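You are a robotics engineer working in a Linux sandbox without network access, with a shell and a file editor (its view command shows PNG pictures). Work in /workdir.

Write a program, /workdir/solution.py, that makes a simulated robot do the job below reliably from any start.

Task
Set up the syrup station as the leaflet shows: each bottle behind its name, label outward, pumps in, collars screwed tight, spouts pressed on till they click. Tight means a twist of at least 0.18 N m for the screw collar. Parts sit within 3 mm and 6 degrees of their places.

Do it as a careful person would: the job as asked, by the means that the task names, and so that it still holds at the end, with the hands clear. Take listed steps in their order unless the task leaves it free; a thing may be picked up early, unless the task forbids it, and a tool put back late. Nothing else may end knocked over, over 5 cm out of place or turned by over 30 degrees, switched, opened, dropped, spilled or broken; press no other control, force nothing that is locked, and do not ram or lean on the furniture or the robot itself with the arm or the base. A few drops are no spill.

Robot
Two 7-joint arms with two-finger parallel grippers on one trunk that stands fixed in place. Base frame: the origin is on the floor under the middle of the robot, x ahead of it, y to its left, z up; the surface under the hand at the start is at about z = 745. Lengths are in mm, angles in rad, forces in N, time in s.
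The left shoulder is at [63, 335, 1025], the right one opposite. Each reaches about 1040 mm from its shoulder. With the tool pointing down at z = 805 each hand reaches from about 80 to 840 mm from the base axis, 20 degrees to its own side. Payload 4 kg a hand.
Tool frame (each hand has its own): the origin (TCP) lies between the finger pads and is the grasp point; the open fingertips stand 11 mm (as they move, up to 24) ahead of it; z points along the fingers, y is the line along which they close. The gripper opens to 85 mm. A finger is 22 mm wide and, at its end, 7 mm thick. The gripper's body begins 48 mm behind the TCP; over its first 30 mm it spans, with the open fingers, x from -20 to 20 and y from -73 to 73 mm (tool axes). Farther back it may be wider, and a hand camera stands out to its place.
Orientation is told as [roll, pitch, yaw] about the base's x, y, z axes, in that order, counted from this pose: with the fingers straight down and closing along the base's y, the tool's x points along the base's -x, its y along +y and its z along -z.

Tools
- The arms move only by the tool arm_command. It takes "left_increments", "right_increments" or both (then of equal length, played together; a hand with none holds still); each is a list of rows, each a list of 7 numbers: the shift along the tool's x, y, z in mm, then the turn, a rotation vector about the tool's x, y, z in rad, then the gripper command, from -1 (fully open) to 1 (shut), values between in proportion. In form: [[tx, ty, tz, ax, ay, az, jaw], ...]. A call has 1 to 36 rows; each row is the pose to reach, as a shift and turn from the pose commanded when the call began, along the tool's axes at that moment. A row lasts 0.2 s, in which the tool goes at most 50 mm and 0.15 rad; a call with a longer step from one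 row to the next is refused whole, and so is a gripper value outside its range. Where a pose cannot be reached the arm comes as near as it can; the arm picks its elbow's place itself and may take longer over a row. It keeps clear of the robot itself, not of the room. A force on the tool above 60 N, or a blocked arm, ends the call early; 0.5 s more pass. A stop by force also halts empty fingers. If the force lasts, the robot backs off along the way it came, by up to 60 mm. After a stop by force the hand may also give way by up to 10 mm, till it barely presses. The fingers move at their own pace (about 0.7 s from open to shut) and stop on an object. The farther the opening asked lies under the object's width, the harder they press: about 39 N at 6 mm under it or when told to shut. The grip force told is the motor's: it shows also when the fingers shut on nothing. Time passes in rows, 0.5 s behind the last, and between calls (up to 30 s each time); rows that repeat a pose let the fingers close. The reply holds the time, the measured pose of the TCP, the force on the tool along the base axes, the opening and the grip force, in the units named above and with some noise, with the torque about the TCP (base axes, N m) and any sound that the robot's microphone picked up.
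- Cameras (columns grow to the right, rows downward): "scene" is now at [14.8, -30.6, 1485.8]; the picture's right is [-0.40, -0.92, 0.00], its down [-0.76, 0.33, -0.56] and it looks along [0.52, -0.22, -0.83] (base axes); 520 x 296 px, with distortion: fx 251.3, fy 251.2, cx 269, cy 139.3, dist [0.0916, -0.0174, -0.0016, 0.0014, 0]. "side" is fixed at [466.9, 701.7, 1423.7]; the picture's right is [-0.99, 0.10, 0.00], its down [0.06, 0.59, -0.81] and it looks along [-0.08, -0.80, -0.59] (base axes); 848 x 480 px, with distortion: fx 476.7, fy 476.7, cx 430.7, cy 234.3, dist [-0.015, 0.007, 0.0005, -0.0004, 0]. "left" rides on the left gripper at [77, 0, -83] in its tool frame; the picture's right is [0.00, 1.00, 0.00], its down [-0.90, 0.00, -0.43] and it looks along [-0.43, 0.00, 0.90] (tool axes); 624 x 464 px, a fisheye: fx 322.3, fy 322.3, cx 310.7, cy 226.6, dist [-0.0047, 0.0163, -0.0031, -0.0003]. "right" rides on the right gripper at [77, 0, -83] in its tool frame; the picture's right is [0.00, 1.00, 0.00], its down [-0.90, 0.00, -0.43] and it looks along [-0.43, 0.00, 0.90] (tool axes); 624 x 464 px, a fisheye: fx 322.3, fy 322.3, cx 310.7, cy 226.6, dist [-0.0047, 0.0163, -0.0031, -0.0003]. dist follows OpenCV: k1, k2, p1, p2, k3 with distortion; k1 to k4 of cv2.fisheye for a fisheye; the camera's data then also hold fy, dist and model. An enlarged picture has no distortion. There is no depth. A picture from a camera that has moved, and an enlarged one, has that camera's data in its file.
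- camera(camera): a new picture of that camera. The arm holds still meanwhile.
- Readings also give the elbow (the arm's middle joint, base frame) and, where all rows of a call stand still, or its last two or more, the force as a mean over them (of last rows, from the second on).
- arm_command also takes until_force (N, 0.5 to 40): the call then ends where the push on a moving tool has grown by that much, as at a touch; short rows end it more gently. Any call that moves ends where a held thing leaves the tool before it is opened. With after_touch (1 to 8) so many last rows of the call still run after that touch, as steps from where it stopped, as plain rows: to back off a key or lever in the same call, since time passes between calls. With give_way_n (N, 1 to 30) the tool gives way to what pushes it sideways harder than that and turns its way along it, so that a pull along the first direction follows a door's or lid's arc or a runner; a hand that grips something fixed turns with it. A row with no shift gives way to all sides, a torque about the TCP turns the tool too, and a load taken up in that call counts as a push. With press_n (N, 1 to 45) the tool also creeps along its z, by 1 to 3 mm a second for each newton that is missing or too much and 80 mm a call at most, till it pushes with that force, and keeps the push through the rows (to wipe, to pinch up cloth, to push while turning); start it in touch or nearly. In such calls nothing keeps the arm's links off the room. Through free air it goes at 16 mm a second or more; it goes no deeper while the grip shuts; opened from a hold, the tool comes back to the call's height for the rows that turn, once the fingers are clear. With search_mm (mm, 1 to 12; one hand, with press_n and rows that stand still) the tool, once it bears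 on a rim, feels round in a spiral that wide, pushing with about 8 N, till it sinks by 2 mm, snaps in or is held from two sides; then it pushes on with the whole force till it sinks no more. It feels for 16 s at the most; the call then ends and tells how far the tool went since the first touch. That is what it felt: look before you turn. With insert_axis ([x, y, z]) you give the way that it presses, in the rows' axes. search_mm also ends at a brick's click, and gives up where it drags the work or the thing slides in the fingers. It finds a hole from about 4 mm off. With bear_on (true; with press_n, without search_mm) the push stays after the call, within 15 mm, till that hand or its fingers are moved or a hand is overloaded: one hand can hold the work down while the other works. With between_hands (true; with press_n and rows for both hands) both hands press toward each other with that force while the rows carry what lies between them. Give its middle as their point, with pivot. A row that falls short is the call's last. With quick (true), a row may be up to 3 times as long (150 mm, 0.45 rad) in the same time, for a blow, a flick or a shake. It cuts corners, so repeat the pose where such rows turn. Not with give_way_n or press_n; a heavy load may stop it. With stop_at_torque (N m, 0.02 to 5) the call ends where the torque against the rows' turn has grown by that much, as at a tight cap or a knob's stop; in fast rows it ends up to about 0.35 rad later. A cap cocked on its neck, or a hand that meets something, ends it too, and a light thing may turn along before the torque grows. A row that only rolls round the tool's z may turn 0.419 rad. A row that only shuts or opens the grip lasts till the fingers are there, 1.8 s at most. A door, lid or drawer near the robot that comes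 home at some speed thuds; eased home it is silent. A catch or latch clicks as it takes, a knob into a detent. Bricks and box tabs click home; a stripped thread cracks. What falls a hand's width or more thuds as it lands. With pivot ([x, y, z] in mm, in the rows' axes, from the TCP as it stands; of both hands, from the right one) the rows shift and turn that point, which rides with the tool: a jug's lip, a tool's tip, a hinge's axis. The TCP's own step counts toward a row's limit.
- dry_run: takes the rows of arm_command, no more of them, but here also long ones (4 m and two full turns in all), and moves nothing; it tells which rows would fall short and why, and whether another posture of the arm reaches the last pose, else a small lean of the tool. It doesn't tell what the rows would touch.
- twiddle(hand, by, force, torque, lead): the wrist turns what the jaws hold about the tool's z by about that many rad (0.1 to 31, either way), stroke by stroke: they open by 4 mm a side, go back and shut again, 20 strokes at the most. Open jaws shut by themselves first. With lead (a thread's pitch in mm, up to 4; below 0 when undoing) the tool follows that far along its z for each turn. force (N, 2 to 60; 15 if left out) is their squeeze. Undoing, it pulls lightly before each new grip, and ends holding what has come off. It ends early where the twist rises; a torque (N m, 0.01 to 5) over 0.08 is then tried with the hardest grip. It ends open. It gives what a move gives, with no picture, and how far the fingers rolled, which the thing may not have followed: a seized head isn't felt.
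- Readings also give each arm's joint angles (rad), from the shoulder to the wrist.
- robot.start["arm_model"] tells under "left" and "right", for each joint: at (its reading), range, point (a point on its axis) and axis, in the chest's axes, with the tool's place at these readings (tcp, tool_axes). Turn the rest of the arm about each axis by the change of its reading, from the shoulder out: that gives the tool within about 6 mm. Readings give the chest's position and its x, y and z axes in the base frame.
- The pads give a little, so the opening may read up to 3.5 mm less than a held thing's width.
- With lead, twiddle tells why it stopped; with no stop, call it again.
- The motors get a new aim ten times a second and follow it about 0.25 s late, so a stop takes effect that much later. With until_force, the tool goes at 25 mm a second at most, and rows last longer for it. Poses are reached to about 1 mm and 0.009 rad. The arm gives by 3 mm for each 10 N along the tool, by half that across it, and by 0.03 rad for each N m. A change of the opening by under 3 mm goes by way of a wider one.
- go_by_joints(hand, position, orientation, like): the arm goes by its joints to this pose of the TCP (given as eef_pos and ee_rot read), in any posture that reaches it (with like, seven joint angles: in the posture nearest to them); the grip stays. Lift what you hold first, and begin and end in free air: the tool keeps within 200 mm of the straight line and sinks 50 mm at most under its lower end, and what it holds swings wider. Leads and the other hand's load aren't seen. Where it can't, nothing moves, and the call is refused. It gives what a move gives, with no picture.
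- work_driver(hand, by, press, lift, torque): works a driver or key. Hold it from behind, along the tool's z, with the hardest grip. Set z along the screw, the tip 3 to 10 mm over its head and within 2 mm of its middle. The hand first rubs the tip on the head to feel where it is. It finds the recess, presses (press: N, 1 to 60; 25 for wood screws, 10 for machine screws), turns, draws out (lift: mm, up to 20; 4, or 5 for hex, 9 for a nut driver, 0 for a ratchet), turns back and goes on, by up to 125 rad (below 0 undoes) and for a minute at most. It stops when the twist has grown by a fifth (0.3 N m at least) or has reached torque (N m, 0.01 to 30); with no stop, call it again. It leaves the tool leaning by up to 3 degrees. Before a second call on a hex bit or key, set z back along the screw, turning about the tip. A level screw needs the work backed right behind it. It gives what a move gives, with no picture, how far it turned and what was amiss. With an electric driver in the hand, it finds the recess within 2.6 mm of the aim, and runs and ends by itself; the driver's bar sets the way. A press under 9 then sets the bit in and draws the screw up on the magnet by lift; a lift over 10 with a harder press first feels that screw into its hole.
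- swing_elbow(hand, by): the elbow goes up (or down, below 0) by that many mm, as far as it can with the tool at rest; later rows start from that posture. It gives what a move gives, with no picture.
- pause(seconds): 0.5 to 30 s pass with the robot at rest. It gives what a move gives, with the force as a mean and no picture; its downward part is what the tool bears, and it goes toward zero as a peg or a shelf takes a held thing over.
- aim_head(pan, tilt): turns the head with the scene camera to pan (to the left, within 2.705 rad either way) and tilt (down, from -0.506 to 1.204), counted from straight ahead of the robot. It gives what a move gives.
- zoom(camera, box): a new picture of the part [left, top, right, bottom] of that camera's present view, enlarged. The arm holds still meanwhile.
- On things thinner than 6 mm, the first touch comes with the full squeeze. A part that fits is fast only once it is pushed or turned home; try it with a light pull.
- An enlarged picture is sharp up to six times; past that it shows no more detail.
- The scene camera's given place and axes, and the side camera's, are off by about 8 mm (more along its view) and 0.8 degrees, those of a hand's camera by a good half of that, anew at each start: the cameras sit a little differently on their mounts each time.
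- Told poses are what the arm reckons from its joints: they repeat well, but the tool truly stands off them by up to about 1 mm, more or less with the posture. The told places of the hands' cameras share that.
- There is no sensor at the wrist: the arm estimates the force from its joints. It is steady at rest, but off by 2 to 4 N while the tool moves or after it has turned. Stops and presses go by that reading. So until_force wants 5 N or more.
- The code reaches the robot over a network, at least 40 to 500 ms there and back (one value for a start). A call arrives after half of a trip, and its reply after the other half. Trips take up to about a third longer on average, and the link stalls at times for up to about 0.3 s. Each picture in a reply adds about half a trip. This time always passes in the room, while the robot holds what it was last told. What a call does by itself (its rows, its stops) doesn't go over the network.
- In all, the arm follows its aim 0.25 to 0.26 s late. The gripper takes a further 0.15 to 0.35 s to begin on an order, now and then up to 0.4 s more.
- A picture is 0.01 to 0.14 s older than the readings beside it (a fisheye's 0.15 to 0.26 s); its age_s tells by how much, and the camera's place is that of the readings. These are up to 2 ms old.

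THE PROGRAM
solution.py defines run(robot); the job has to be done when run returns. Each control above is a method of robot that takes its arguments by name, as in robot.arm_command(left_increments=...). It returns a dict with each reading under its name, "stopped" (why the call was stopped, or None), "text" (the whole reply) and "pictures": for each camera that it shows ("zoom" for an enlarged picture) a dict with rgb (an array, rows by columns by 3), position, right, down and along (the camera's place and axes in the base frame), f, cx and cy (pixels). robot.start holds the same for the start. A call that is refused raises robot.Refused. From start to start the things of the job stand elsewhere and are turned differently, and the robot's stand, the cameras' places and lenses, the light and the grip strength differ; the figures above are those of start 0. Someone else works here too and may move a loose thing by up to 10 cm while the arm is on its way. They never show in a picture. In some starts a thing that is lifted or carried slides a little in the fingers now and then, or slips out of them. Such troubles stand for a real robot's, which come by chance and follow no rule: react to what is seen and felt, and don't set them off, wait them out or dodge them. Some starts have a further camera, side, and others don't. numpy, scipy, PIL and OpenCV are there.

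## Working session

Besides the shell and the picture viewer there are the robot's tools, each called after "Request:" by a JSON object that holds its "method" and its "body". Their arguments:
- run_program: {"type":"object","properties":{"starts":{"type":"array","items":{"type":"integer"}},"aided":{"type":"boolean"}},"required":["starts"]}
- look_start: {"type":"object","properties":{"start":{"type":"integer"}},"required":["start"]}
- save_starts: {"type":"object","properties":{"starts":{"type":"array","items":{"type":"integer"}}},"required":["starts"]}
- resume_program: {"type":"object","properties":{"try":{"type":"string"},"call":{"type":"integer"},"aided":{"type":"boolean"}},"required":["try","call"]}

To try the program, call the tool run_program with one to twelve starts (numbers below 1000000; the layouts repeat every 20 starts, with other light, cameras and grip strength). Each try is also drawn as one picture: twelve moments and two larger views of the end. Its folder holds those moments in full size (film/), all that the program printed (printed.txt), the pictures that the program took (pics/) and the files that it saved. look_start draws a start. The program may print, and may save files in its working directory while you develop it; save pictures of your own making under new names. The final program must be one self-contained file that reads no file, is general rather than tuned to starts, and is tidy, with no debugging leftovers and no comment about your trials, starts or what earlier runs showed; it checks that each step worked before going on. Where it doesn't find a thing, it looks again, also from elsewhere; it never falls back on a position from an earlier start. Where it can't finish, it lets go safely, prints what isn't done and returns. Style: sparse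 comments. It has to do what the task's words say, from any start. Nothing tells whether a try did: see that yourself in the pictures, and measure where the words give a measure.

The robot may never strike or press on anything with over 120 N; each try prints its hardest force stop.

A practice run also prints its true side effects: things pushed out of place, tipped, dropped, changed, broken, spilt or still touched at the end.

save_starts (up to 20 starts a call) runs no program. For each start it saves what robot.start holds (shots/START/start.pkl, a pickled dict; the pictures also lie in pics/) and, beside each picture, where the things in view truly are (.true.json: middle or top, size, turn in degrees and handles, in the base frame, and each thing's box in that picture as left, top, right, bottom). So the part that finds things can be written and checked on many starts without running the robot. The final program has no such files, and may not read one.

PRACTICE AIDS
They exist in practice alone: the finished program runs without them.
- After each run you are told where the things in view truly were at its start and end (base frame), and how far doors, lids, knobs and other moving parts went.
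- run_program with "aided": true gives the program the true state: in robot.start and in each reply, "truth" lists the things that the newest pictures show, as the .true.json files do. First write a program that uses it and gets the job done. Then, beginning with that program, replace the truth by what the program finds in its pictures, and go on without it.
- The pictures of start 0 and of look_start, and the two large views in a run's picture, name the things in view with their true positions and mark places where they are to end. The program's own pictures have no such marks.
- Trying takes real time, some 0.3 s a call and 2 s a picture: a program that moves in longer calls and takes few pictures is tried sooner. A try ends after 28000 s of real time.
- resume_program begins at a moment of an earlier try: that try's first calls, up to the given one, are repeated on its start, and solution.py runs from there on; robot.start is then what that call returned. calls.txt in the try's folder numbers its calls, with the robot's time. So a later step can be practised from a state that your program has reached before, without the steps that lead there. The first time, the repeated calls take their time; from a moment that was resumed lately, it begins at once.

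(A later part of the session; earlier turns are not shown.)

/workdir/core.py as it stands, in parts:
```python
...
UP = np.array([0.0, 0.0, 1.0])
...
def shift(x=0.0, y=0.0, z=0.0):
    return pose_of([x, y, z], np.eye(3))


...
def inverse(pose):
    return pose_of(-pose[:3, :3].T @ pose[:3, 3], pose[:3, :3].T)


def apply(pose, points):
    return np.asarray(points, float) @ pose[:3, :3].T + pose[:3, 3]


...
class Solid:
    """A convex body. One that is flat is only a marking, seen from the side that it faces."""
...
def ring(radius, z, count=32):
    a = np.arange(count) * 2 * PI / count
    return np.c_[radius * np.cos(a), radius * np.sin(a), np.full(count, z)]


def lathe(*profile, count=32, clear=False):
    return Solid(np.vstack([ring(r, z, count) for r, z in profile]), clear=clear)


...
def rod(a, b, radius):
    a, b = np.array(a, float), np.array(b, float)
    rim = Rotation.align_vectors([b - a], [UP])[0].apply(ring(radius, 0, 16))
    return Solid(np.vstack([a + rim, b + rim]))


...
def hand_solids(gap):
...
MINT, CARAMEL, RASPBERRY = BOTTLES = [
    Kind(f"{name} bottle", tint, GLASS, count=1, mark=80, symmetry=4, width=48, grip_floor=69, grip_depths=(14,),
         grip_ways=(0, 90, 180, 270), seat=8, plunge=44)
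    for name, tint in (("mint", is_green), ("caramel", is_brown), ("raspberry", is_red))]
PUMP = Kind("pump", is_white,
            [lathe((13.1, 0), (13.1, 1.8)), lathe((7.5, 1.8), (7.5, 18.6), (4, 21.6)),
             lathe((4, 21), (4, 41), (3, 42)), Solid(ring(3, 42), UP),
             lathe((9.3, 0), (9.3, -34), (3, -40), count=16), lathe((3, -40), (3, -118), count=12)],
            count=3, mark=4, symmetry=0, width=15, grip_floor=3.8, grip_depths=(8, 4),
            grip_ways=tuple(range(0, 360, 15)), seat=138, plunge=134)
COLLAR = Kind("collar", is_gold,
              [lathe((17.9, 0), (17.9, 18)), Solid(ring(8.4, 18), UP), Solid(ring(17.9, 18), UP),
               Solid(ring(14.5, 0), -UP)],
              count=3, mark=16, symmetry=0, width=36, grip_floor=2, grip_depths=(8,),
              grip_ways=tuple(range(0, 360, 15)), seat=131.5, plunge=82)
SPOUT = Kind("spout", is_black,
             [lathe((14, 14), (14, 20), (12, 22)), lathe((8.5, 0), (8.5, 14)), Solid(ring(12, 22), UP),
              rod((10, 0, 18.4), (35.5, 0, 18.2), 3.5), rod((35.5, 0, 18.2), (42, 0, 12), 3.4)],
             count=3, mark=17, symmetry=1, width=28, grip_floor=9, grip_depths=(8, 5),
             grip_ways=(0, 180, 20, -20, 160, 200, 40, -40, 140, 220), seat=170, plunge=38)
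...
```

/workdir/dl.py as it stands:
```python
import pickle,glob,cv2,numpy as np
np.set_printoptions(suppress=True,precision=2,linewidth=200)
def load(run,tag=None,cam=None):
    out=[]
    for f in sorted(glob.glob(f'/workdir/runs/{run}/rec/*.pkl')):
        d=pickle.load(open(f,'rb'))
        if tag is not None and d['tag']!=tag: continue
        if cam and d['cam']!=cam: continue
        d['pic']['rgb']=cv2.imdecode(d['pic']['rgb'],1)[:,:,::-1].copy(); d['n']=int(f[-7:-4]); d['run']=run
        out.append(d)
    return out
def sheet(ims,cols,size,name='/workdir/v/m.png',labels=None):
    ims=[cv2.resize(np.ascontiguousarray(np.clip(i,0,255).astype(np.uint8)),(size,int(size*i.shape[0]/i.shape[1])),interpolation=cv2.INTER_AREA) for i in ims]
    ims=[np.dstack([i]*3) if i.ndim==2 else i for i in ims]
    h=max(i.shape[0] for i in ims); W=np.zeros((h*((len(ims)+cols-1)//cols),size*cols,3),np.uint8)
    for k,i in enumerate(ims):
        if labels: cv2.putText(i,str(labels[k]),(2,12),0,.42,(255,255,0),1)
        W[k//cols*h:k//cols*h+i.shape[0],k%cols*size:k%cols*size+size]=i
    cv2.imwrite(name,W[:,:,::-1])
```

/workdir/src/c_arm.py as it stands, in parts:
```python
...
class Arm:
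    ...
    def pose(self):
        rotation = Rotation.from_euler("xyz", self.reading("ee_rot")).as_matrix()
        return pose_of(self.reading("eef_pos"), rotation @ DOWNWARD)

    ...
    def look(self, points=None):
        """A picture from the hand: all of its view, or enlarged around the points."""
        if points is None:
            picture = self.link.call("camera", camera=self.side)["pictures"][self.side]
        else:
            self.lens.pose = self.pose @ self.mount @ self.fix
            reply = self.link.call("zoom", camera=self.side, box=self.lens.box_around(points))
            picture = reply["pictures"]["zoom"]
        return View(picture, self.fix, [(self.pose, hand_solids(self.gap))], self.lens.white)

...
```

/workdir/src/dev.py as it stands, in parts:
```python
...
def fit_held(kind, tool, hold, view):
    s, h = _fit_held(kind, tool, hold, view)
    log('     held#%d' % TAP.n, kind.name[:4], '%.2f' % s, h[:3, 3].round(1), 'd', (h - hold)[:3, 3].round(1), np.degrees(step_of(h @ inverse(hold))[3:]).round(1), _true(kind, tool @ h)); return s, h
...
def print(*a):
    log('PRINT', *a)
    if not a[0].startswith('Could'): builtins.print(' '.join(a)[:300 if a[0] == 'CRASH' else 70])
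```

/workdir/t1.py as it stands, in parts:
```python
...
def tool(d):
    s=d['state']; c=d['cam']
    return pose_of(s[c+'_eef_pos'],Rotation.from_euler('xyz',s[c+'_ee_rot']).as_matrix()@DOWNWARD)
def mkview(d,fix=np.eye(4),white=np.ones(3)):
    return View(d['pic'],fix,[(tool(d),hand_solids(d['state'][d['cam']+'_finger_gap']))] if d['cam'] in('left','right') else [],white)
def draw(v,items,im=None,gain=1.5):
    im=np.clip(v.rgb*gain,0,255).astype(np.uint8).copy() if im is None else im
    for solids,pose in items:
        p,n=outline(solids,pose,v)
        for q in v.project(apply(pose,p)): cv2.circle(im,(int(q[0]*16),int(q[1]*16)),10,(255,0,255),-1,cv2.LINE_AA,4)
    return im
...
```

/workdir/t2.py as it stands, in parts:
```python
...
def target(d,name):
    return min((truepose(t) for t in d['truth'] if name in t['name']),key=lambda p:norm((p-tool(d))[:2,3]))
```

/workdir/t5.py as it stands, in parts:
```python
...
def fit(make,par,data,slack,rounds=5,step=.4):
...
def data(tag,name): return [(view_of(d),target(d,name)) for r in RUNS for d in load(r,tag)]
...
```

Request:
{"method": "run_program", "body": {"starts": [0,16], "aided": true}}

```text
start 0: the program ran to its end; ended at 821 s after 444 calls; force stops 0; side effects: none; picture: runs/011_start0/film.png
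truly, at the start (base frame, mm): caramel syrup bottle middle [419.0, 132.0, 822.0], turned -170.0 degrees; syrup pump middle [525.0, -320.0, 845.0], turned -90.0 degrees; mint syrup bottle middle [510.0, 80.0, 822.0], turned -102.0 degrees; syrup pump middle [525.0, -375.0, 845.0], turned -90.0 degrees; raspberry syrup bottle middle [365.0, 65.0, 822.0], turned -85.0 degrees; syrup pump middle [525.0, -430.0, 845.0], turned -90.0 degrees; screw collar middle [430.0, -295.0, 766.0], turned -90.0 degrees; pump spout middle [345.0, -295.0, 768.0], turned -90.0 degrees; screw collar middle [430.0, -363.0, 766.0], turned -90.0 degrees; pump spout middle [345.0, -363.0, 768.0], turned -90.0 degrees; screw collar middle [430.0, -431.0, 766.0], turned -90.0 degrees; pump spout middle [345.0, -431.0, 768.0], turned -90.0 degrees; syrup caddy middle [475.0, -125.0, 775.0], turned -90.0 degrees; teal parts board middle [435.0, -125.0, 814.0], turned -90.0 degrees; syrup station leaflet middle [717.0, 127.0, 878.0], turned -95.0 degrees
truly, at the end (base frame, mm): caramel syrup bottle middle [475.0, -45.0, 830.0], turned -91.0 degrees; syrup pump middle [474.0, -45.0, 857.0], turned -84.0 degrees; mint syrup bottle middle [475.0, -125.0, 830.0], turned -92.0 degrees; syrup pump middle [475.0, -126.0, 857.0], turned -93.0 degrees; raspberry syrup bottle middle [475.0, -205.0, 830.0], turned -92.0 degrees; syrup pump middle [475.0, -205.0, 857.0], turned -86.0 degrees; screw collar middle [475.0, -45.0, 891.0], turned 21.0 degrees; pump spout middle [345.0, -295.0, 768.0], turned -90.0 degrees; screw collar middle [475.0, -125.0, 891.0], turned 56.0 degrees; pump spout middle [345.0, -363.0, 768.0], turned -90.0 degrees; screw collar middle [475.0, -205.0, 891.0], turned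 -135.0 degrees; pump spout middle [345.0, -431.0, 768.0], turned -90.0 degrees
Not done: tighten the collar of the caramel bottle; fit the spout of t

start 16: the program ran to its end; ended at 768 s after 396 calls; force stops 0; side effects: none; picture: runs/011_start16/film.png
truly, at the start (base frame, mm): caramel syrup bottle middle [567.0, 376.0, 822.0], turned 41.0 degrees; syrup pump middle [675.0, -120.0, 845.0], turned -90.0 degrees; mint syrup bottle middle [660.0, 280.0, 822.0], turned -102.0 degrees; syrup pump middle [675.0, -175.0, 845.0], turned -90.0 degrees; raspberry syrup bottle middle [515.0, 265.0, 822.0], turned -85.0 degrees; syrup pump middle [675.0, -230.0, 845.0], turned -90.0 degrees; screw collar middle [580.0, -95.0, 766.0], turned -90.0 degrees; pump spout middle [518.0, -87.0, 768.0], turned -52.0 degrees; screw collar middle [580.0, -163.0, 766.0], turned -90.0 degrees; pump spout middle [495.0, -163.0, 768.0], turned -90.0 degrees; screw collar middle [565.0, -240.0, 766.0], turned 158.0 degrees; pump spout middle [495.0, -231.0, 768.0], turned -90.0 degrees; teal parts board middle [585.0, 75.0, 814.0], turned -90.0 degrees; syrup caddy middle [625.0, 75.0, 775.0], turned -90.0 degrees
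truly, at the end (base frame, mm): caramel syrup bottle middle [625.0, 155.0, 830.0], turned -91.0 degrees; syrup pump middle [625.0, 155.0, 857.0], turned -93.0 degrees; mint syrup bottle middle [625.0, 75.0, 830.0], turned -91.0 degrees; syrup pump middle [626.0, 75.0, 857.0], turned -89.0 degrees; raspberry syrup bottle middle [625.0, -5.0, 830.0], turned -92.0 degrees; syrup pump middle [625.0, -5.0, 857.0], turned -24.0 degrees; screw collar middle [625.0, 155.0, 891.0], turned 15.0 degrees; pump spout middle [610.0, 155.0, 938.0], turned -91.0 degrees; screw collar middle [625.0, 75.0, 891.0], turned -107.0 degrees; pump spout middle [610.0, 75.0, 938.0], turned -90.0 degrees; screw collar middle [625.0, -5.0, 891.0], turned -128.0 degrees; pump spout middle [610.0, -5.0, 938.0], turned -91.0 degrees
The syrup station is set up.
```

```bash
cd /workdir; grep -E "held|near" runs/011_start16/log.txt | cut -c6-150 | awk 'NR<10 || (NR>24 && NR<34) || (NR>46 && NR<55) || NR>68'; grep -hE "screw|prove|depth|SETB" runs/011_start*/log.txt | cut -c1-110
```

```text
near#40 rasp 0.81 moved [-1.2 -2.1  0. ] err [-0.8 -1.2 -0.8] yaw 179.6 tilt 0
near#42 rasp 0.81 moved [1.3 1.4 0. ] err [ 0.6  0.1 -0.8] yaw 179.6 tilt 0
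near#46 rasp 0.83 moved [-1.1  0.   0. ] err [-0.5  0.1 -0.8] yaw -0.5 tilt 0
held#50 rasp 0.79 [ 0.6 -0.  89.4] d [ 0.3 -0.4 -0.6] [ 0.  -0.1 -0. ] err [-0.6 -0.2 -0.6] yaw -0.4 tilt 0
held#52 rasp 0.78 [ 0.7 -0.2 89.2] d [ 0.  -0.1 -0.2] [ 0.   0.1 -0. ] err [ 0.2 -0.5 -0.6] yaw -0.5 tilt 0
held#54 rasp 0.77 [ 0.7  0.2 89.4] d [0.  0.4 0.2] [-0.  0.  0.] err [-0.  -0.3 -0.3] yaw -0.5 tilt 0
held#56 rasp 0.78 [ 0.  -0.2 89.1] d [-0.7 -0.4 -0.2] [-0.  -0.1  0. ] err [-0.8  0.3 -0.1] yaw -0.5 tilt 0
near#61 rasp 0.77 moved [-0.   0.2  0. ] err [-1.5  0.7 -0.8] yaw -0.6 tilt 0
near#64 mint 0.84 moved [-0.8 -0.4  0. ] err [-0.5 -0.2 -0.8] yaw -90.2 tilt 0
held#115 pump 0.79 [-7.9  0.1 29.5] d [ 0.3 -0.2 -0.7] [-0.  -0.3  0. ] err [-1.1 -0.9  0.3] yaw 0.0 tilt 0
held#117 pump 0.77 [-7.7  0.1 29.2] d [ 0.1 -0.1 -0.3] [-0.  0.  0.] err [-0.9 -0.7 -0.1] yaw 0.0 tilt 0
held#119 pump 0.77 [-7.7  0.2 29. ] d [ 0.   0.2 -0.2] [-0. -0.  0.] err [-1.1 -0.7 -0. ] yaw 0.0 tilt 0
held#121 pump 0.74 [-8.   0.2 30.5] d [-0.3 -0.   1.5] [ 0.   0.3 -0. ] err [-0.6 -0.8 -0.6] yaw 0.0 tilt 0
near#122 cara 0.77 moved [ 0.3 -0.3  0. ] err [ 0.  -0.  -0.8] yaw -1.0 tilt 0
near#127 pump 0.66 moved [ 0.8 -0.   0. ] err [-0.2 -1.1 -0.8] yaw 0.0 tilt 0
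near#132 pump 0.80 moved [ 0.3 -0.5  0. ] err [ 0.1 -0.8  0.7] yaw 0.0 tilt 0
held#136 pump 0.68 [-5.8  1.  30.2] d [-0.3  0.1  0.3] [ 0.  -0.1  0. ] err [ 0.2 -0.8  1. ] yaw 0.0 tilt 0
held#138 pump 0.72 [-6.1  1.  31. ] d [-0.3  0.1  0.7] [ 0.   0.6 -0. ] err [ 0.5 -0.9 -0.7] yaw 0.0 tilt 0
held#178 coll 0.92 [ 0.9  0.  24.4] d [ 0.3 -0.2 -0.7] [ 0. -0.  0.] err [-0.9 -0.1 -0.8] yaw 0.0 tilt 0
held#180 coll 0.92 [ 0.9  0.2 24.8] d [0.  0.2 0.5] [0.  0.1 0. ] err [-0.9 -0.1 -0.6] yaw 0.0 tilt 0
near#181 pump 0.81 moved [-0.6  0.5  0. ] err [-0.8 -0.5 -0.8] yaw 0.0 tilt 0
held#185 coll 0.83 [ 0.8  0.1 24.5] d [-0.2 -0.1 -0.4] [ 0.   0.2 -0. ] err [-1.1 -0.5 -0.5] yaw 0.0 tilt 0
held#189 coll 0.86 [ 0.8 -0.  24.6] d [ 0.  -0.1  0.1] [-0.  -0.4  0. ] err [-0.7 -0.2 -0.1] yaw 0.0 tilt 0
held#193 coll 0.84 [ 0.6  0.1 24.2] d [-0.2  0.1 -0.4] [0.  0.3 0. ] err [-0.7  0.  -0.1] yaw 0.0 tilt 0
near#198 coll 0.91 moved [-0.5  0.5  0. ] err [-0.3 -0.  -0.3] yaw 0.0 tilt 0
near#201 coll 0.91 moved [-0.6 -0.3  0. ] err [-1.1 -0.2 -0.8] yaw 0.0 tilt 0
near#253 coll 0.89 moved [ 0.8 -0.1  0. ] err [-0.8 -0.6  1.2] yaw -0.0 tilt 0
near#345 spou 0.78 moved [-0.4 -0.1  0. ] err [-0.2  0.7 -0.8] yaw 0.3 tilt 0
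held#349 spou 0.82 [ 2.4 -0.1 29.5] d [ 2.7 -0.7 -2.7] [ 0.   1.8 -1.5] err [-1.  -1.6  2. ] yaw 0.8 tilt 0
held#351 spou 0.79 [ 2.5  0.1 28.9] d [ 0.1  0.2 -0.6] [ 0.  -0.6  0.1] err [-1.2 -2.2  3. ] yaw 0.7 tilt 0
held#353 spou 0.82 [ 3.  -0.2 29. ] d [ 0.4 -0.3  0.1] [-0.   0.2 -0.1] err [-2.6 -0.8  2.4] yaw 0.6 tilt 2
held#355 spou 0.79 [ 2.9  0.2 28.9] d [-0.1  0.5 -0.1] [-0.   0.2 -0. ] err [-2.  -0.5  2.8] yaw 0.8 tilt 2
near#356 pump 0.66 moved [0.7 0.8 0. ] err [ 0.8  0.3 -0.8] yaw 0.0 tilt 0
near#361 spou 0.73 moved [-0.3 -0.2  0. ] err [-0.   0.3 -0.8] yaw 0.1 tilt 0
near#364 spou 0.76 moved [-1.3 -1.   0. ] err [-2.  -0.5 -0.8] yaw -0.4 tilt 0
held#368 spou 0.80 [ 1.7  0.1 29.9] d [ 2.4  0.1 -2.8] [-0.   2.2 -0.6] err [ 0.8 -0.2  1.2] yaw -0.8 tilt 0
held#370 spou 0.79 [ 1.3  0.2 29.9] d [-0.4  0.1  0.1] [0.  0.4 0. ] err [ 0.1 -0.8  1.2] yaw -0.8 tilt 0
held#372 spou 0.82 [ 1.4 -0.1 30.6] d [ 0.1 -0.3  0.6] [-0.  -0.6 -0. ] err [0.8 0.  1.1] yaw -0.9 tilt 0
held#374 spou 0.78 [ 1.5  0.4 30.3] d [ 0.1  0.5 -0.3] [-0.   0.  -0.1] err [ 0.8 -0.5  1.4] yaw -0.7 tilt 0
near#375 pump 0.74 moved [ 0.4 -1.1  0. ] err [-1.1 -0.6 -0.8] yaw 0.0 tilt 0
near#380 spou 0.79 moved [-0.   0.2  0. ] err [-0.7 -0.3 -0.8] yaw -0.2 tilt 0
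near#383 spou 0.80 moved [-0.9 -0.8  0. ] err [-2.  -0.4 -0.8] yaw -0.0 tilt 0
held#387 spou 0.74 [-0.4 -0.1 33.5] d [ 0.2  0.6 -1. ] [ 0.2  0.4 -1.1] err [-1.  -0.3 -0.5] yaw 0.1 tilt 0
held#389 spou 0.74 [-0.4 -0.1 33.4] d [-0.   0.  -0.2] [-0.   0.4  0.1] err [-0.7 -0.5  0.5] yaw 0.4 tilt 0
near#390 pump 0.73 moved [1.2 0.7 0. ] err [-0.8 -0.6 -0.8] yaw -0.0 tilt 0
near#395 spou 0.87 moved [ 0.2 -0.1  0. ] err [-1.1 -0.5 -0.8] yaw 0.2 tilt 0
#279-280 t531 collar_depth (coll[ 475. -206.  888.]) -> 0.65 cpu 0.2
#295-304 t580 prove_tight () -> 0.02 cpu 0.0
#305-306 t582 collar_depth (coll[ 475. -205.  883.]) -> 5.78 cpu 0.2
#278-306 t582 screw (2) SETBACK the collar is not tight yet
#307-308 t585 collar_depth (coll[ 475. -205.  883.]) -> 5.67 cpu 0.2
#311-316 t599 prove_tight () -> 0.27 cpu 0.0
#317-318 t601 collar_depth (coll[ 475. -205.  882.]) -> 6.73 cpu 0.2
#306-318 t601 screw (2)  cpu 0.5
#319-320 t606 collar_depth (coll[ 476. -124.  888.]) -> 0.68 cpu 0.3
#335-344 t656 prove_tight () -> -0.03 cpu 0.0
#345-346 t658 collar_depth (coll[ 475. -125.  883.]) -> 5.84 cpu 0.3
#318-346 t658 screw (1) SETBACK the collar is not tight yet
#347-348 t661 collar_depth (coll[ 476. -125.  883.]) -> 5.75 cpu 0.3
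#351-357 t676 prove_tight () -> 0.24 cpu 0.0
#358-359 t677 collar_depth (coll[ 475. -124.  882.]) -> 6.82 cpu 0.2
#346-359 t677 screw (1)  cpu 0.6
#360-361 t682 collar_depth (coll[474. -45. 888.]) -> 0.68 cpu 0.3
#368-377 t710 prove_tight () -> 0.07 cpu 0.0
#378-379 t712 collar_depth (coll[474. -45. 886.]) -> 2.98 cpu 0.3
#359-379 t712 screw (0) SETBACK the collar is not tight yet
#380-381 t716 collar_depth (coll[474. -45. 886.]) -> 2.35 cpu 0.4
#392-397 t752 prove_tight () -> 0.14 cpu 0.0
#398-399 t754 collar_depth (coll[475. -45. 882.]) -> 6.17 cpu 0.2
#379-399 t754 screw (0) SETBACK the collar is not tight yet
#400-401 t758 collar_depth (coll[475. -45. 882.]) -> 6.59 cpu 0.3
#404-408 t770 prove_tight () -> 0.03 cpu 0.0
#409-410 t771 collar_depth (coll[475. -45. 882.]) -> 6.77 cpu 0.3
#399-410 t771 screw (0) SETBACK the collar is not tight yet
#411-412 t773 collar_depth (coll[475. -45. 882.]) -> 6.71 cpu 0.3
#415-419 t784 prove_tight () -> 0.11 cpu 0.0
#420-421 t786 collar_depth (coll[475. -44. 882.]) -> 6.90 cpu 0.2
#410-421 t786 screw (0) SETBACK the collar is not tight yet
#422-423 t787 collar_depth (coll[475. -45. 882.]) -> 6.95 cpu 0.2
#426-430 t798 prove_tight () -> 0.05 cpu 0.0
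#431-432 t800 collar_depth (coll[475. -45. 882.]) -> 6.94 cpu 0.3
#421-432 t800 screw (0) SETBACK the collar is not tight yet
#433-434 t802 collar_depth (coll[475. -44. 882.]) -> 6.22 cpu 0.2
#437-441 t813 prove_tight () -> 0.06 cpu 0.0
#442-443 t815 collar_depth (coll[475. -45. 882.]) -> 6.29 cpu 0.3
#432-443 t815 screw (0) SETBACK the collar is not tight yet
#217-226 t425 take (coll[ 566. -241.  758.] r [-2.   0.  26.4]/170) SETBACK the fingers did not close on the c
#217-226 t425 install (coll (2)) SETBACK the fingers did not close on the collar
#254-255 t472 collar_depth (coll[625.  -6. 888.]) -> 1.06 cpu 0.2
#270-279 t528 prove_tight () -> -0.02 cpu 0.0
#280-281 t530 collar_depth (coll[626.  -5. 883.]) -> 6.09 cpu 0.2
#253-281 t530 screw (2) SETBACK the collar is not tight yet
#282-283 t533 collar_depth (coll[626.  -6. 883.]) -> 5.82 cpu 0.2
#286-291 t549 prove_tight () -> 0.37 cpu 0.0
#292-293 t550 collar_depth (coll[625.  -5. 882.]) -> 7.17 cpu 0.2
#281-293 t550 screw (2)  cpu 0.5
#295-296 t560 collar_depth (coll[625.  74. 888.]) -> 0.15 cpu 0.2
#311-316 t611 prove_tight () -> 0.27 cpu 0.0
#317-318 t613 collar_depth (coll[625.  75. 881.]) -> 6.35 cpu 0.2
#293-318 t613 screw (1)  cpu 0.6
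#319-320 t620 collar_depth (coll[625. 154. 887.]) -> 0.23 cpu 0.3
#335-339 t669 prove_tight () -> 0.29 cpu 0.0
#340-341 t671 collar_depth (coll[625. 155. 881.]) -> 6.47 cpu 0.2
#318-341 t671 screw (0)  cpu 0.7
```

```bash
cd /workdir && cat > cl <<'E'
#!/usr/bin/env python
import sys,re
r,a,b=sys.argv[1],int(sys.argv[2]),int(sys.argv[3])
for l in open(f'/workdir/runs/{r}/calls.log'):
    if a<=int(l.split()[0])<=b and (len(sys.argv)>4 or l.split()[1] not in('zoom','camera')):
        l=l.replace('arm_command ','').replace(', ',' ').replace("'",'').replace('stop_at_torque: ','T').replace('until_force: ','U')
        l=re.sub(r' el \[.*?\]','',l); l=re.sub(r'r \[\S+ \S+ (\S+)\]',r'y\1',l); l=re.sub(r'stopped in row (\d+) \(\w+ hand\)',r'STOP\1',l)
        print(l.strip()[:190])
E
chmod +x cl; ./cl 011_start0 281 316;  ./cl 011_start0 362 408
```

```text
281 r t 534.5 {U12} p [474.8 -205.9 912.1] y-1.974 F [0.0 0.7 0.6] Tz -0.11 gap 48.4 0.0 q7 0.675
282 r t 536.2  p [474.8 -205.9 912.3] y-1.972 F [0.0 -0.3 0.0] Tz -0.14 gap 35.7 38.7 q7 0.675
283 r t 540.7 {T0.3} p [475.0 -205.6 910.8] y1.009 F [-0.2 -0.2 0.2] Tz -0.02 gap 35.7 39.4 q7 -2.197
284 r t 541.9  p [475.0 -205.6 910.9] y1.009 F [0.1 0.5 0.0] Tz 0.0 gap 48.4 0.0 q7 -2.197
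285 r t 545.9  p [474.4 -205.3 910.0] y-1.974 F [-1.0 0.0 0.6] Tz -0.08 gap 48.4 0.0 q7 0.668
286 r t 547.1  p [474.6 -205.3 910.5] y-1.976 F [1.6 -0.2 0.4] Tz -0.05 gap 35.7 39.2 q7 0.668
287 r t 551.1 {T0.3} p [474.9 -205.7 909.0] y1.003 F [-2.1 0.9 -0.8] Tz 0.2 gap 35.7 38.2 q7 -2.208
288 r t 552.3  p [474.9 -205.7 909.0] y1.006 F [-2.3 0.6 0.4] Tz 0.18 gap 47.6 0.0 q7 -2.208
289 r t 556.3  p [474.7 -205.9 908.8] y-1.972 F [-1.9 -0.4 -2.1] Tz 0.22 gap 47.6 0.2 q7 0.656
290 r t 558.2  p [474.7 -205.9 908.8] y-1.974 F [-2.0 -0.7 -1.6] Tz 0.2 gap 36.0 38.2 q7 0.656
291 r t 562.2 {T0.3} p [475.0 -205.6 907.3] y1.007 F [-0.2 4.0 1.6] Tz -0.17 gap 36.0 38.7 q7 -2.199
292 r t 563.4  p [474.9 -205.6 907.2] y1.009 F [0.9 2.3 1.2] Tz -0.16 gap 48.1 0.0 q7 -2.208
293 r t 567.4  p [474.6 -205.9 907.2] y-1.972 F [1.1 -0.1 0.0] Tz -0.3 gap 48.1 0.0 q7 0.672
294 r t 569.3  p [474.7 -206.0 907.4] y-1.974 F [0.3 -0.3 1.2] Tz -0.3 gap 35.7 38.2 q7 0.672
295 r t 570.7 {T0.3} p [474.9 -205.6 907.2] y-2.496 F [-0.4 1.0 0.1] Tz 0.17 gap 35.7 38.7 q7 0.223 [STOP4: the torque grew by the amount asked; the commanded pose is now the measured one]
296 r t 571.7  p [474.8 -205.5 907.1] y-2.555 F [0.2 0.1 0.6] Tz 0.16 gap 35.7 38.6 q7 0.171
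297 r t 572.7  p [474.8 -205.5 907.1] y-2.614 F [0.5 -0.8 0.5] Tz 0.18 gap 35.7 38.5 q7 0.119
298 r t 573.8  p [474.8 -205.5 907.0] y-2.674 F [1.8 1.2 0.0] Tz 0.04 gap 35.7 38.1 q7 0.068
299 r t 574.8  p [474.9 -205.4 907.0] y-2.737 F [0.5 0.3 -0.6] Tz -0.03 gap 35.7 38.2 q7 0.014
300 r t 575.8  p [474.9 -205.4 907.0] y-2.799 F [0.7 -0.8 -0.1] Tz 0.03 gap 35.7 38.5 q7 -0.04
301 r t 576.8  p [474.9 -205.4 906.9] y-2.852 F [0.9 0.2 0.6] Tz 0.18 gap 35.7 38.4 q7 -0.086
302 pause r t 577.9 {seconds: 0.5} p [474.9 -205.4 906.9] y-2.852 F [0.8 -0.2 0.3] Tz 0.19 gap 35.7 38.2 q7 -0.086
303 r t 579.1  p [474.9 -205.4 906.9] y-2.861 F [1.0 -0.8 -1.0] Tz 0.17 gap 48.4 0.0 q7 -0.093
304 pause r t 580.2 {seconds: 0.5} p [474.9 -205.4 906.9] y-2.861 F [1.2 0.1 -0.8] Tz 0.17 gap 48.4 0.1 q7 -0.093
305 r t 582.0  p [474.1 -205.4 987.4] y-2.861 F [1.0 0.6 -1.1] Tz 0.05 gap 48.4 0.1 q7 -0.072
307 r t 584.8  p [475.4 -204.8 966.6] y-1.979 F [0.5 0.1 1.7] Tz 0.16 gap 48.4 0.1 q7 0.726
309 r t 588.4 {U12} p [474.7 -205.1 907.3] y-1.979 F [0.3 1.5 -1.1] Tz 0.16 gap 48.4 0.1 q7 0.693
310 r t 590.1  p [475.0 -205.3 907.7] y-1.979 F [0.8 1.2 -0.6] Tz 0.1 gap 36.0 38.9 q7 0.695
311 r t 593.3 {T0.3} p [475.4 -205.1 906.5] y2.295 F [0.6 -1.3 0.1] Tz -0.08 gap 35.1 38.9 q7 -1.045 [STOP11: the torque grew by the amount asked; the commanded pose is now the measured one]
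312 r t 594.3  p [475.3 -205.1 906.5] y2.246 F [0.3 -0.6 0.1] Tz 0.06 gap 35.1 38.7 q7 -1.089
313 r t 595.3  p [475.4 -205.1 906.5] y2.194 F [-0.2 -1.0 -0.9] Tz 0.44 gap 35.1 39.4 q7 -1.134
314 pause r t 596.4 {seconds: 0.5} p [475.4 -205.1 906.4] y2.188 F [1.0 -1.4 -0.3] Tz 0.34 gap 35.1 38.9 q7 -1.14
315 r t 597.6  p [475.5 -205.1 906.5] y2.18 F [0.3 -1.0 0.2] Tz 0.07 gap 48.4 0.1 q7 -1.147
316 pause r t 598.8 {seconds: 0.5} p [475.4 -205.1 906.4] y2.18 F [0.6 -1.0 0.2] Tz 0.07 gap 48.4 0.1 q7 -1.147
362 r t 686.2 {U12} p [473.8 -44.7 912.4] y-1.668 F [0.3 -0.3 1.5] Tz 0.34 gap 48.4 0.0 q7 0.744
363 r t 688.1  p [474.1 -44.8 912.4] y-1.668 F [0.7 -1.1 2.0] Tz 0.28 gap 36.0 38.4 q7 0.744
364 r t 692.1 {T0.3} p [474.7 -45.0 911.1] y1.316 F [0.8 1.1 -1.7] Tz -0.27 gap 36.0 39.0 q7 -2.114
365 r t 693.6  p [474.2 -44.9 910.9] y1.316 F [0.6 1.8 -2.4] Tz -0.29 gap 48.1 0.1 q7 -2.11
366 r t 697.6  p [473.7 -44.6 910.9] y-1.668 F [0.3 0.0 -2.3] Tz -0.4 gap 48.1 0.0 q7 0.738
367 r t 699.0  p [474.5 -45.6 911.2] y-1.668 F [1.4 1.3 -1.9] Tz -0.36 gap 35.7 38.4 q7 0.74
368 r t 700.9 {T0.3} p [474.7 -45.6 910.8] y-2.447 F [0.8 -0.7 0.7] Tz 0.21 gap 35.7 38.6 q7 0.068 [STOP5: the torque grew by the amount asked; the commanded pose is now the measured one]
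369 r t 701.9  p [474.7 -45.6 910.8] y-2.501 F [-0.9 -0.9 -0.7] Tz 0.3 gap 35.7 39.5 q7 0.021
370 r t 702.9  p [474.8 -45.6 910.7] y-2.564 F [-1.3 -0.2 0.0] Tz 0.24 gap 35.7 39.2 q7 -0.035
371 r t 703.9  p [474.8 -45.5 910.7] y-2.625 F [-0.2 -0.4 -0.1] Tz 0.16 gap 35.7 38.7 q7 -0.087
372 r t 704.9  p [474.8 -45.2 910.6] y-2.682 F [0.0 -0.6 0.2] Tz 0.12 gap 35.7 38.9 q7 -0.138
373 r t 705.9  p [474.8 -45.2 910.6] y-2.74 F [-1.0 -2.2 -0.4] Tz 0.26 gap 35.7 38.6 q7 -0.188
374 r t 707.0  p [474.8 -45.2 910.5] y-2.801 F [-0.6 -1.0 -0.4] Tz 0.19 gap 35.7 39.3 q7 -0.241
375 pause r t 708.1 {seconds: 0.5} p [474.8 -45.3 910.5] y-2.801 F [-0.4 -1.0 -0.4] Tz 0.18 gap 35.7 38.4 q7 -0.241
376 r t 709.3  p [474.8 -45.2 910.6] y-2.801 F [0.0 -0.8 0.5] Tz 0.13 gap 48.4 0.0 q7 -0.241
377 pause r t 710.4 {seconds: 0.5} p [474.8 -45.3 910.6] y-2.801 F [0.5 -0.8 0.7] Tz 0.11 gap 48.4 0.1 q7 -0.241
378 r t 712.2  p [474.6 -46.1 990.7] y-2.801 F [-0.6 -0.9 -0.6] Tz -0.02 gap 48.4 0.1 q7 -0.244
380 r t 715.5  p [473.7 -45.1 969.9] y-1.672 F [0.1 -0.1 1.4] Tz 0.25 gap 48.4 0.1 q7 0.761
382 r t 719.3 {U12} p [474.3 -45.3 910.8] y-1.674 F [-0.3 -0.2 1.4] Tz 0.08 gap 48.4 0.1 q7 0.744
383 r t 721.0  p [474.5 -44.9 911.1] y-1.674 F [-0.1 -0.9 1.0] Tz -0.04 gap 35.7 38.9 q7 0.744
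384 r t 725.8 {T0.3} p [474.8 -45.2 909.4] y1.314 F [0.3 0.6 0.3] Tz 0.04 gap 35.7 39.2 q7 -2.1
385 r t 727.0  p [474.8 -44.8 909.4] y1.314 F [0.2 0.8 0.0] Tz 0.02 gap 48.7 0.1 q7 -2.1
386 r t 731.0  p [474.2 -45.1 908.6] y-1.668 F [1.3 0.6 -0.1] Tz -0.02 gap 48.7 0.0 q7 0.747
387 r t 732.7  p [474.7 -45.0 909.1] y-1.67 F [0.9 0.9 -0.2] Tz -0.03 gap 35.7 38.4 q7 0.747
388 r t 737.5 {T0.3} p [475.4 -44.9 907.9] y1.309 F [0.3 0.2 0.4] Tz 0.0 gap 35.7 38.1 q7 -2.101
389 r t 738.7  p [474.4 -44.8 907.8] y1.309 F [-0.3 0.8 0.8] Tz 0.02 gap 48.7 0.1 q7 -2.1
390 r t 742.8  p [475.2 -44.5 907.6] y-1.672 F [0.9 0.4 -0.3] Tz -0.07 gap 48.7 0.0 q7 0.747
391 r t 744.0  p [475.2 -44.1 907.5] y-1.67 F [-0.9 0.2 0.7] Tz -0.05 gap 36.0 38.8 q7 0.747
392 r t 747.0 {T0.3} p [474.0 -44.7 906.7] y2.828 F [0.7 0.7 -1.5] Tz -0.22 gap 35.7 38.5 q7 -0.798 [STOP10: the torque grew by the amount asked; the commanded pose is now the measured one]
393 r t 748.0  p [474.4 -44.6 906.7] y2.78 F [0.6 -0.1 -0.3] Tz 0.08 gap 35.7 38.4 q7 -0.84
394 r t 749.0  p [474.9 -45.0 906.8] y2.728 F [0.8 0.7 -0.8] Tz 0.28 gap 35.7 39.2 q7 -0.883
395 pause r t 750.1 {seconds: 0.5} p [474.6 -44.9 906.7] y2.723 F [1.4 0.4 -1.1] Tz 0.2 gap 35.7 39.0 q7 -0.89
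396 r t 751.3  p [475.0 -45.2 906.7] y2.714 F [1.5 0.2 -0.9] Tz 0.03 gap 48.4 0.0 q7 -0.897
397 pause r t 752.4 {seconds: 0.5} p [474.9 -45.1 906.7] y2.714 F [1.9 0.1 -0.7] Tz 0.06 gap 48.4 0.1 q7 -0.897
398 r t 754.2  p [474.8 -45.0 986.6] y2.714 F [2.3 -0.8 -1.5] Tz -0.17 gap 48.4 0.1 q7 -0.922
400 r t 758.4  p [475.0 -44.9 966.5] y-1.661 F [1.0 0.5 -1.3] Tz 0.2 gap 48.4 0.1 q7 0.784
402 r t 762.3 {U12} p [476.1 -45.4 906.6] y-1.663 F [0.1 -0.3 1.0] Tz 0.08 gap 48.4 0.1 q7 0.78
403 r t 764.2  p [475.6 -45.7 906.6] y-1.67 F [-0.6 -0.3 -1.1] Tz -0.07 gap 35.7 38.0 q7 0.777
404 r t 765.1 {T0.3} p [475.6 -44.9 906.9] y-1.75 F [-0.7 1.4 1.0] Tz -0.58 gap 35.1 38.6 q7 0.703 [STOP2: the torque grew by the amount asked; the commanded pose is now the measured one]
405 r t 766.1  p [475.6 -45.6 906.7] y-1.791 F [-0.2 0.4 1.2] Tz -0.08 gap 35.1 38.4 q7 0.672
406 pause r t 767.2 {seconds: 0.5} p [475.6 -45.6 906.7] y-1.791 F [-0.3 0.3 0.9] Tz -0.15 gap 35.1 38.7 q7 0.67
407 r t 768.5  p [475.5 -45.6 906.7] y-1.791 F [0.4 0.5 0.5] Tz -0.17 gap 48.4 0.2 q7 0.67
408 pause r t 769.6 {seconds: 0.5} p [475.5 -45.6 906.8] y-1.791 F [0.3 0.5 0.3] Tz -0.18 gap 48.4 0.1 q7 0.67
```

```bash
cd /workdir && ./cl 011_start16 181 197 | cut -c1-150; ./cl 011_start16 222 226; ./cl 011_start16 357 360; sed -n '/#217-217/,/#226-2/p' runs/011_start16/log.txt | cut -c1-140; cat >> t2.py <<'E'
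def state(run,n=9999):
    f=[f for f in sorted(glob.glob(f'runs/{run}/rec/state_*.st')) if int(f[-6:-3])<=n]
    return pickle.load(open(f[-1],'rb'))
def rec(run,n,st=None):
    d=pickle.load(open(f'runs/{run}/rec/{n:03d}.pkl','rb')); d['pic']['rgb']=cv2.imdecode(d['pic']['rgb'],1)[:,:,::-1].copy()
    a=(st or state(run))['arms'][d['cam']=='right']; return d,mkview(d,a[0],a[2])
E
cat > t3.py <<'E'
from t2 import *
ims=[]
for n,k,nm in ((349,SPOUT,'spout'),(368,SPOUT,'spout'),(387,SPOUT,'spout'),(180,COLLAR,'collar'),(356,PUMP,'syrup pump'),(50,RASPBERRY,'rasp')):
    d,v=rec('011_start16',n); p=target(d,nm); T=tool(d)
    if k is not PUMP: s,h=fit_held(k,T,inverse(T)@p,v); p=T@h
    ims.append(draw(v,[(k.solids,p),(hand_solids(d['state'][d['cam']+'_finger_gap']),T)],gain=2))
    v.blockers=[]; ims[-1]=draw(v,[(hand_solids(d['state'][d['cam']+'_finger_gap']),T)],ims[-1])
sheet(ims,3,480)
E
python t3.py
```

```text
182 l t 349.9  p [624.3 155.4 994.9] y2.611 F [5.4 3.2 -0.4] Tz 0.11 gap 35.5 27.5 q7 0.091
183 l t 354.4 {U8} p [624.8 154.7 919.7] y2.611 F [-0.1 0.4 0.2] Tz -0.07 gap 35.5 27.8 q7 0.07 ["STOP19: the force on the tool changed by as much as 
184 l t 355.6  p [624.4 155.0 924.0] y2.62 F [-0.5 0.8 -0.9] Tz 0.04 gap 35.5 27.7 q7 0.066
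186 l t 357.3  p [625.7 155.1 924.2] y2.611 F [-1.2 0.8 -0.7] Tz -0.01 gap 35.5 27.8 q7 0.072
187 l t 358.7 {U8} p [625.9 154.8 921.9] y2.611 F [1.3 0.1 0.8] Tz -0.01 gap 35.5 28.4 q7 0.072 ["STOP4: the force on the tool changed by as much as w
188 l t 359.9  p [625.7 155.2 928.5] y2.62 F [0.7 -1.0 0.5] Tz -0.1 gap 35.5 28.0 q7 0.072
190 l t 361.6  p [624.4 156.2 928.2] y2.611 F [1.3 -0.5 0.7] Tz 0.0 gap 35.5 27.4 q7 0.077
191 l t 363.3 {U8} p [624.7 155.9 918.1] y2.611 F [-0.9 0.8 0.3] Tz 0.15 gap 35.5 28.6 q7 0.073 ["STOP5: the force on the tool changed by as much as w
192 l t 364.4  p [624.8 156.4 924.1] y2.62 F [-0.5 1.0 -0.6] Tz 0.15 gap 35.5 27.5 q7 0.07
194 l t 366.1  p [623.6 156.4 924.3] y2.62 F [-0.9 0.4 -0.9] Tz 0.15 gap 35.5 27.7 q7 0.068
195 l t 368.1 {U8} p [624.0 155.2 911.9] y2.611 F [0.5 -1.5 0.6] Tz 0.03 gap 35.5 27.9 q7 0.072 ["STOP5: the force on the tool changed by as much as w
196 l t 369.4  p [624.1 156.2 911.9] y2.611 F [1.2 -0.3 0.0] Tz -0.06 gap 48.1 0.1 q7 0.072
197 l t 371.4  p [624.3 155.7 991.9] y2.611 F [1.0 -0.7 0.0] Tz -0.1 gap 48.1 0.0 q7 0.099
223 r t 419.9 {U12} p [563.6 -243.0 784.0] y-2.257 F [0.5 -0.2 1.0] Tz -0.19 gap 48.5 0.2 q7 0.686
224 r t 421.6  p [563.7 -243.0 784.3] y-2.257 F [0.7 0.1 0.4] Tz -0.17 gap 0.0 19.9 q7 0.686
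225 r t 423.3  p [563.7 -243.0 784.3] y-2.257 F [0.9 0.2 0.2] Tz -0.16 gap 48.5 0.1 q7 0.686
226 r t 425.3  p [555.3 -253.4 863.2] y-2.257 F [1.0 0.3 0.5] Tz -0.16 gap 48.5 0.1 q7 0.714
357 l t 696.4  p [628.4 154.5 994.0] y0.323 F [-3.5 -2.8 0.8] Tz -0.06 gap 27.8 28.0 q7 2.183
358 l t 699.5 {U12} p [627.8 154.8 958.3] y0.318 F [-0.6 0.0 0.2] Tz 0.12 gap 27.8 27.7 q7 2.166 [heard: snap "STOP11: the force on the tool changed by as much as was asked; the commanded po
359 l t 700.8  p [628.6 155.0 958.2] y0.318 F [0.0 0.7 -0.3] Tz 0.07 gap 40.3 0.1 q7 2.168
360 l t 702.8  p [625.7 154.5 1038.5] y0.318 F [0.3 1.7 0.1] Tz 0.01 gap 40.3 0.0 q7 2.229
#217-217 t404 hunt ((coll))  cpu 0.0
#217-217 t404 plan (coll[ 564. -240.  756.] [623.6  -5.5 887.7]/0) -> (r [-2.   0.  26.4]/170 [  0.   80.  131.5]/0) cpu 0.5
     near#222 coll 0.91 moved [ 1.  -1.4  0. ] err [ 0.5 -0.7  0.7] yaw -0.0 tilt 0
#217-226 t425 take (coll[ 566. -241.  758.] r [-2.   0.  26.4]/170) SETBACK the fingers did not close on the collar
#217-226 t425 install (coll (2)) SETBACK the fingers did not close on the collar
PRINT Could not fit the collar of the raspberry bottle: the fingers did not close on the collar.
     found#229 coll [ 633.1 -185.7  757.7]/0 err [1.1 0.3 0.7] yaw -0.0 tilt 0
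#226-229 t431 hunt ((coll))  cpu 0.3
```

View /workdir/v/m.png

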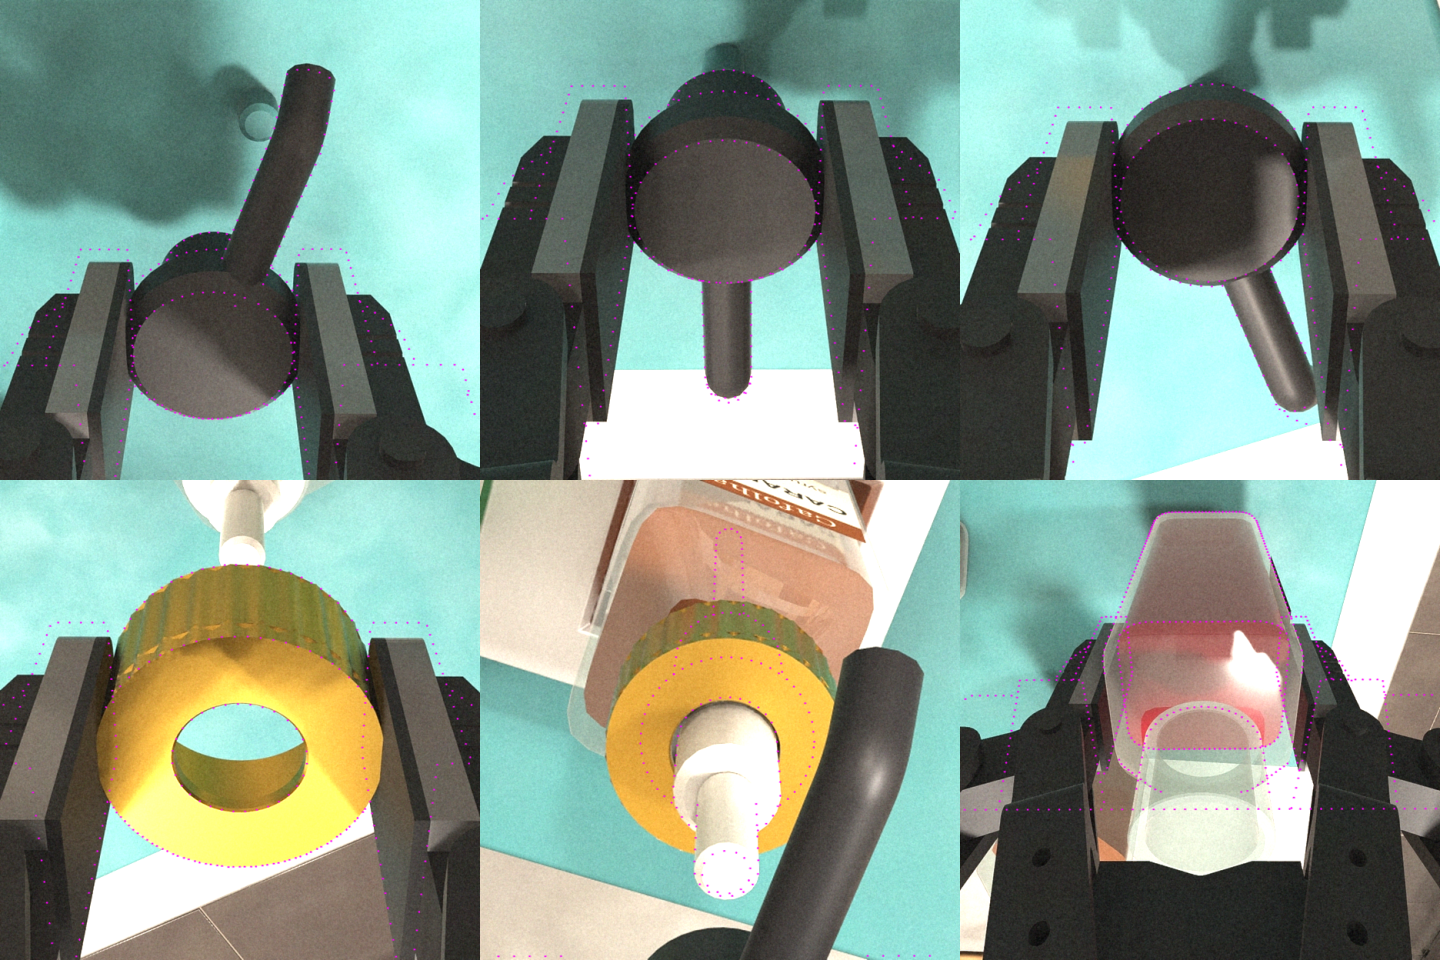

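```bash
cd /workdir && sed -i 's/hand_solids(self.gap))\]/hand_solids(self.gap + 4))]/' src/c_arm.py && sed -i "s/_finger_gap'\]))\] if/_finger_gap']+4))] if/" t1.py && cat > t3.py <<'E'
from t5 import *
D=data('spout','spout')[1:5]
for n in (349,351,355,368,370,374,387,389,345,361,364,380,383,395):
    d,v=rec('011_start16',n); D.append((v,shift(z=-.8)@target(d,'spout')))
def spout(r,z0,z1,tr,br,x1,z2,x2,z3,nr,nr2,z4,tz): return [lathe((r, z0), (r, z1), (tr, tz)), lathe((br, 0), (br, z0)), Solid(ring(tr, tz), UP),rod((10, 0, z4), (x1, 0, z2), nr), rod((x1, 0, z2), (x2, 0, z3), nr2)]
ims=fit(spout,dict(r=14,z0=14,z1=20,tr=12,br=8.5,x1=33,z2=18.2,x2=42,z3=12,nr=3.5,nr2=3.4,z4=18.4,tz=22),D,np.diag([5,5,0,.02,.02,.2])[[0,1,3,4,5]],6)
d,v=rec('011_start16',368); T=tool(d)
for px in ((582,100),(630,100),(532,273),(603,273)):
    r=v.pose[:3,:3]@np.r_[(np.array(px)*624/480-v.centre)/v.focal,1]; e=apply(inverse(T),v.eye); r=r@T[:3,:3]; print(e+r*(11-e[0])/r[0])
E
python t3.py | cut -c1-200
```

```text
0.801 {'r': 14, 'z0': 13.6, 'z1': 20, 'tr': 12, 'br': 9.7, 'x1': 34.2, 'z2': 18.2, 'x2': 40.0, 'z3': 12, 'nr': 3.5, 'nr2': 3.4, 'z4': 18.4, 'tz': 22}
0.807 {'r': 14, 'z0': 13.6, 'z1': 20, 'tr': 12, 'br': 9.7, 'x1': 34.2, 'z2': 17.94, 'x2': 40.0, 'z3': 12, 'nr': 3.5, 'nr2': 3.4, 'z4': 18.4, 'tz': 22}
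0.821 {'r': 14, 'z0': 13.6, 'z1': 20, 'tr': 12, 'br': 9.7, 'x1': 34.2, 'z2': 17.77, 'x2': 40.0, 'z3': 12, 'nr': 3.5, 'nr2': 3.4, 'z4': 18.4, 'tz': 22}
0.824 {'r': 14, 'z0': 13.6, 'z1': 20, 'tr': 12, 'br': 9.81, 'x1': 34.2, 'z2': 17.88, 'x2': 40.0, 'z3': 12.11, 'nr': 3.5, 'nr2': 3.4, 'z4': 18.4, 'tz': 22}
0.828 {'r': 14, 'z0': 13.6, 'z1': 19.93, 'tr': 12.07, 'br': 9.81, 'x1': 34.2, 'z2': 17.81, 'x2': 40.0, 'z3': 12.11, 'nr': 3.5, 'nr2': 3.4, 'z4': 18.4, 'tz': 22.14}
0.83 {'r': 14, 'z0': 13.65, 'z1': 19.98, 'tr': 12.07, 'br': 9.81, 'x1': 34.15, 'z2': 17.81, 'x2': 40.0, 'z3': 12.2, 'nr': 3.5, 'nr2': 3.4, 'z4': 18.4, 'tz': 22.09}
[-1.13  0.14  0.  ] [-0.17 -0.83  0.16] 0.87
[-1.04  0.08  0.  ] [-0.1  -0.53 -0.02] 0.88
[-1.6   0.39  0.  ] [ 0.07 -0.53 -0.43] 0.85
[-1.71  0.41  0.  ] [-0.11 -0.94 -0.16] 0.88
[-0.11  0.53  0.  ] [-0.48  0.44  0.28] 0.8
[0.59 0.79 0.  ] [ 0.05  1.46 -0.01] 0.79
[1.9  0.89 0.  ] [-1.16  2.74 -0.19] 0.78
[-1.95 -0.36  0.  ] [-0.26 -0.92 -0.83] 0.83
[-2.69 -0.94  0.  ] [-0.2  -0.79 -0.83] 0.83
[-2.04 -0.52  0.  ] [-0.24 -0.92 -0.6 ] 0.83
[-1.41 -0.03  0.  ] [-0.69 -0.36 -0.05] 0.75
[-1.74 -0.01  0.  ] [-0.34 -1.03  0.4 ] 0.75
[-0.29  1.08  0.  ] [-0.77  0.62  0.19] 0.75
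[0.11 0.54 0.  ] [-0.67  0.22  0.09] 0.73
[-2.28 -0.5   0.  ] [-0.36 -0.83 -0.33] 0.8
[-0.98 -0.37  0.  ] [-0.05 -0.83 -0.23] 0.85
[-3.11 -0.03  0.  ] [-1.03 -3.09  0.26] 0.88
[-1.76 -0.36  0.  ] [-0.14 -2.    0.33] 0.88
[11.   46.44 19.58]
[11.   53.04 19.57]
[ 11.    30.18 -14.19]
[ 11.    37.52 -14.2 ]
```

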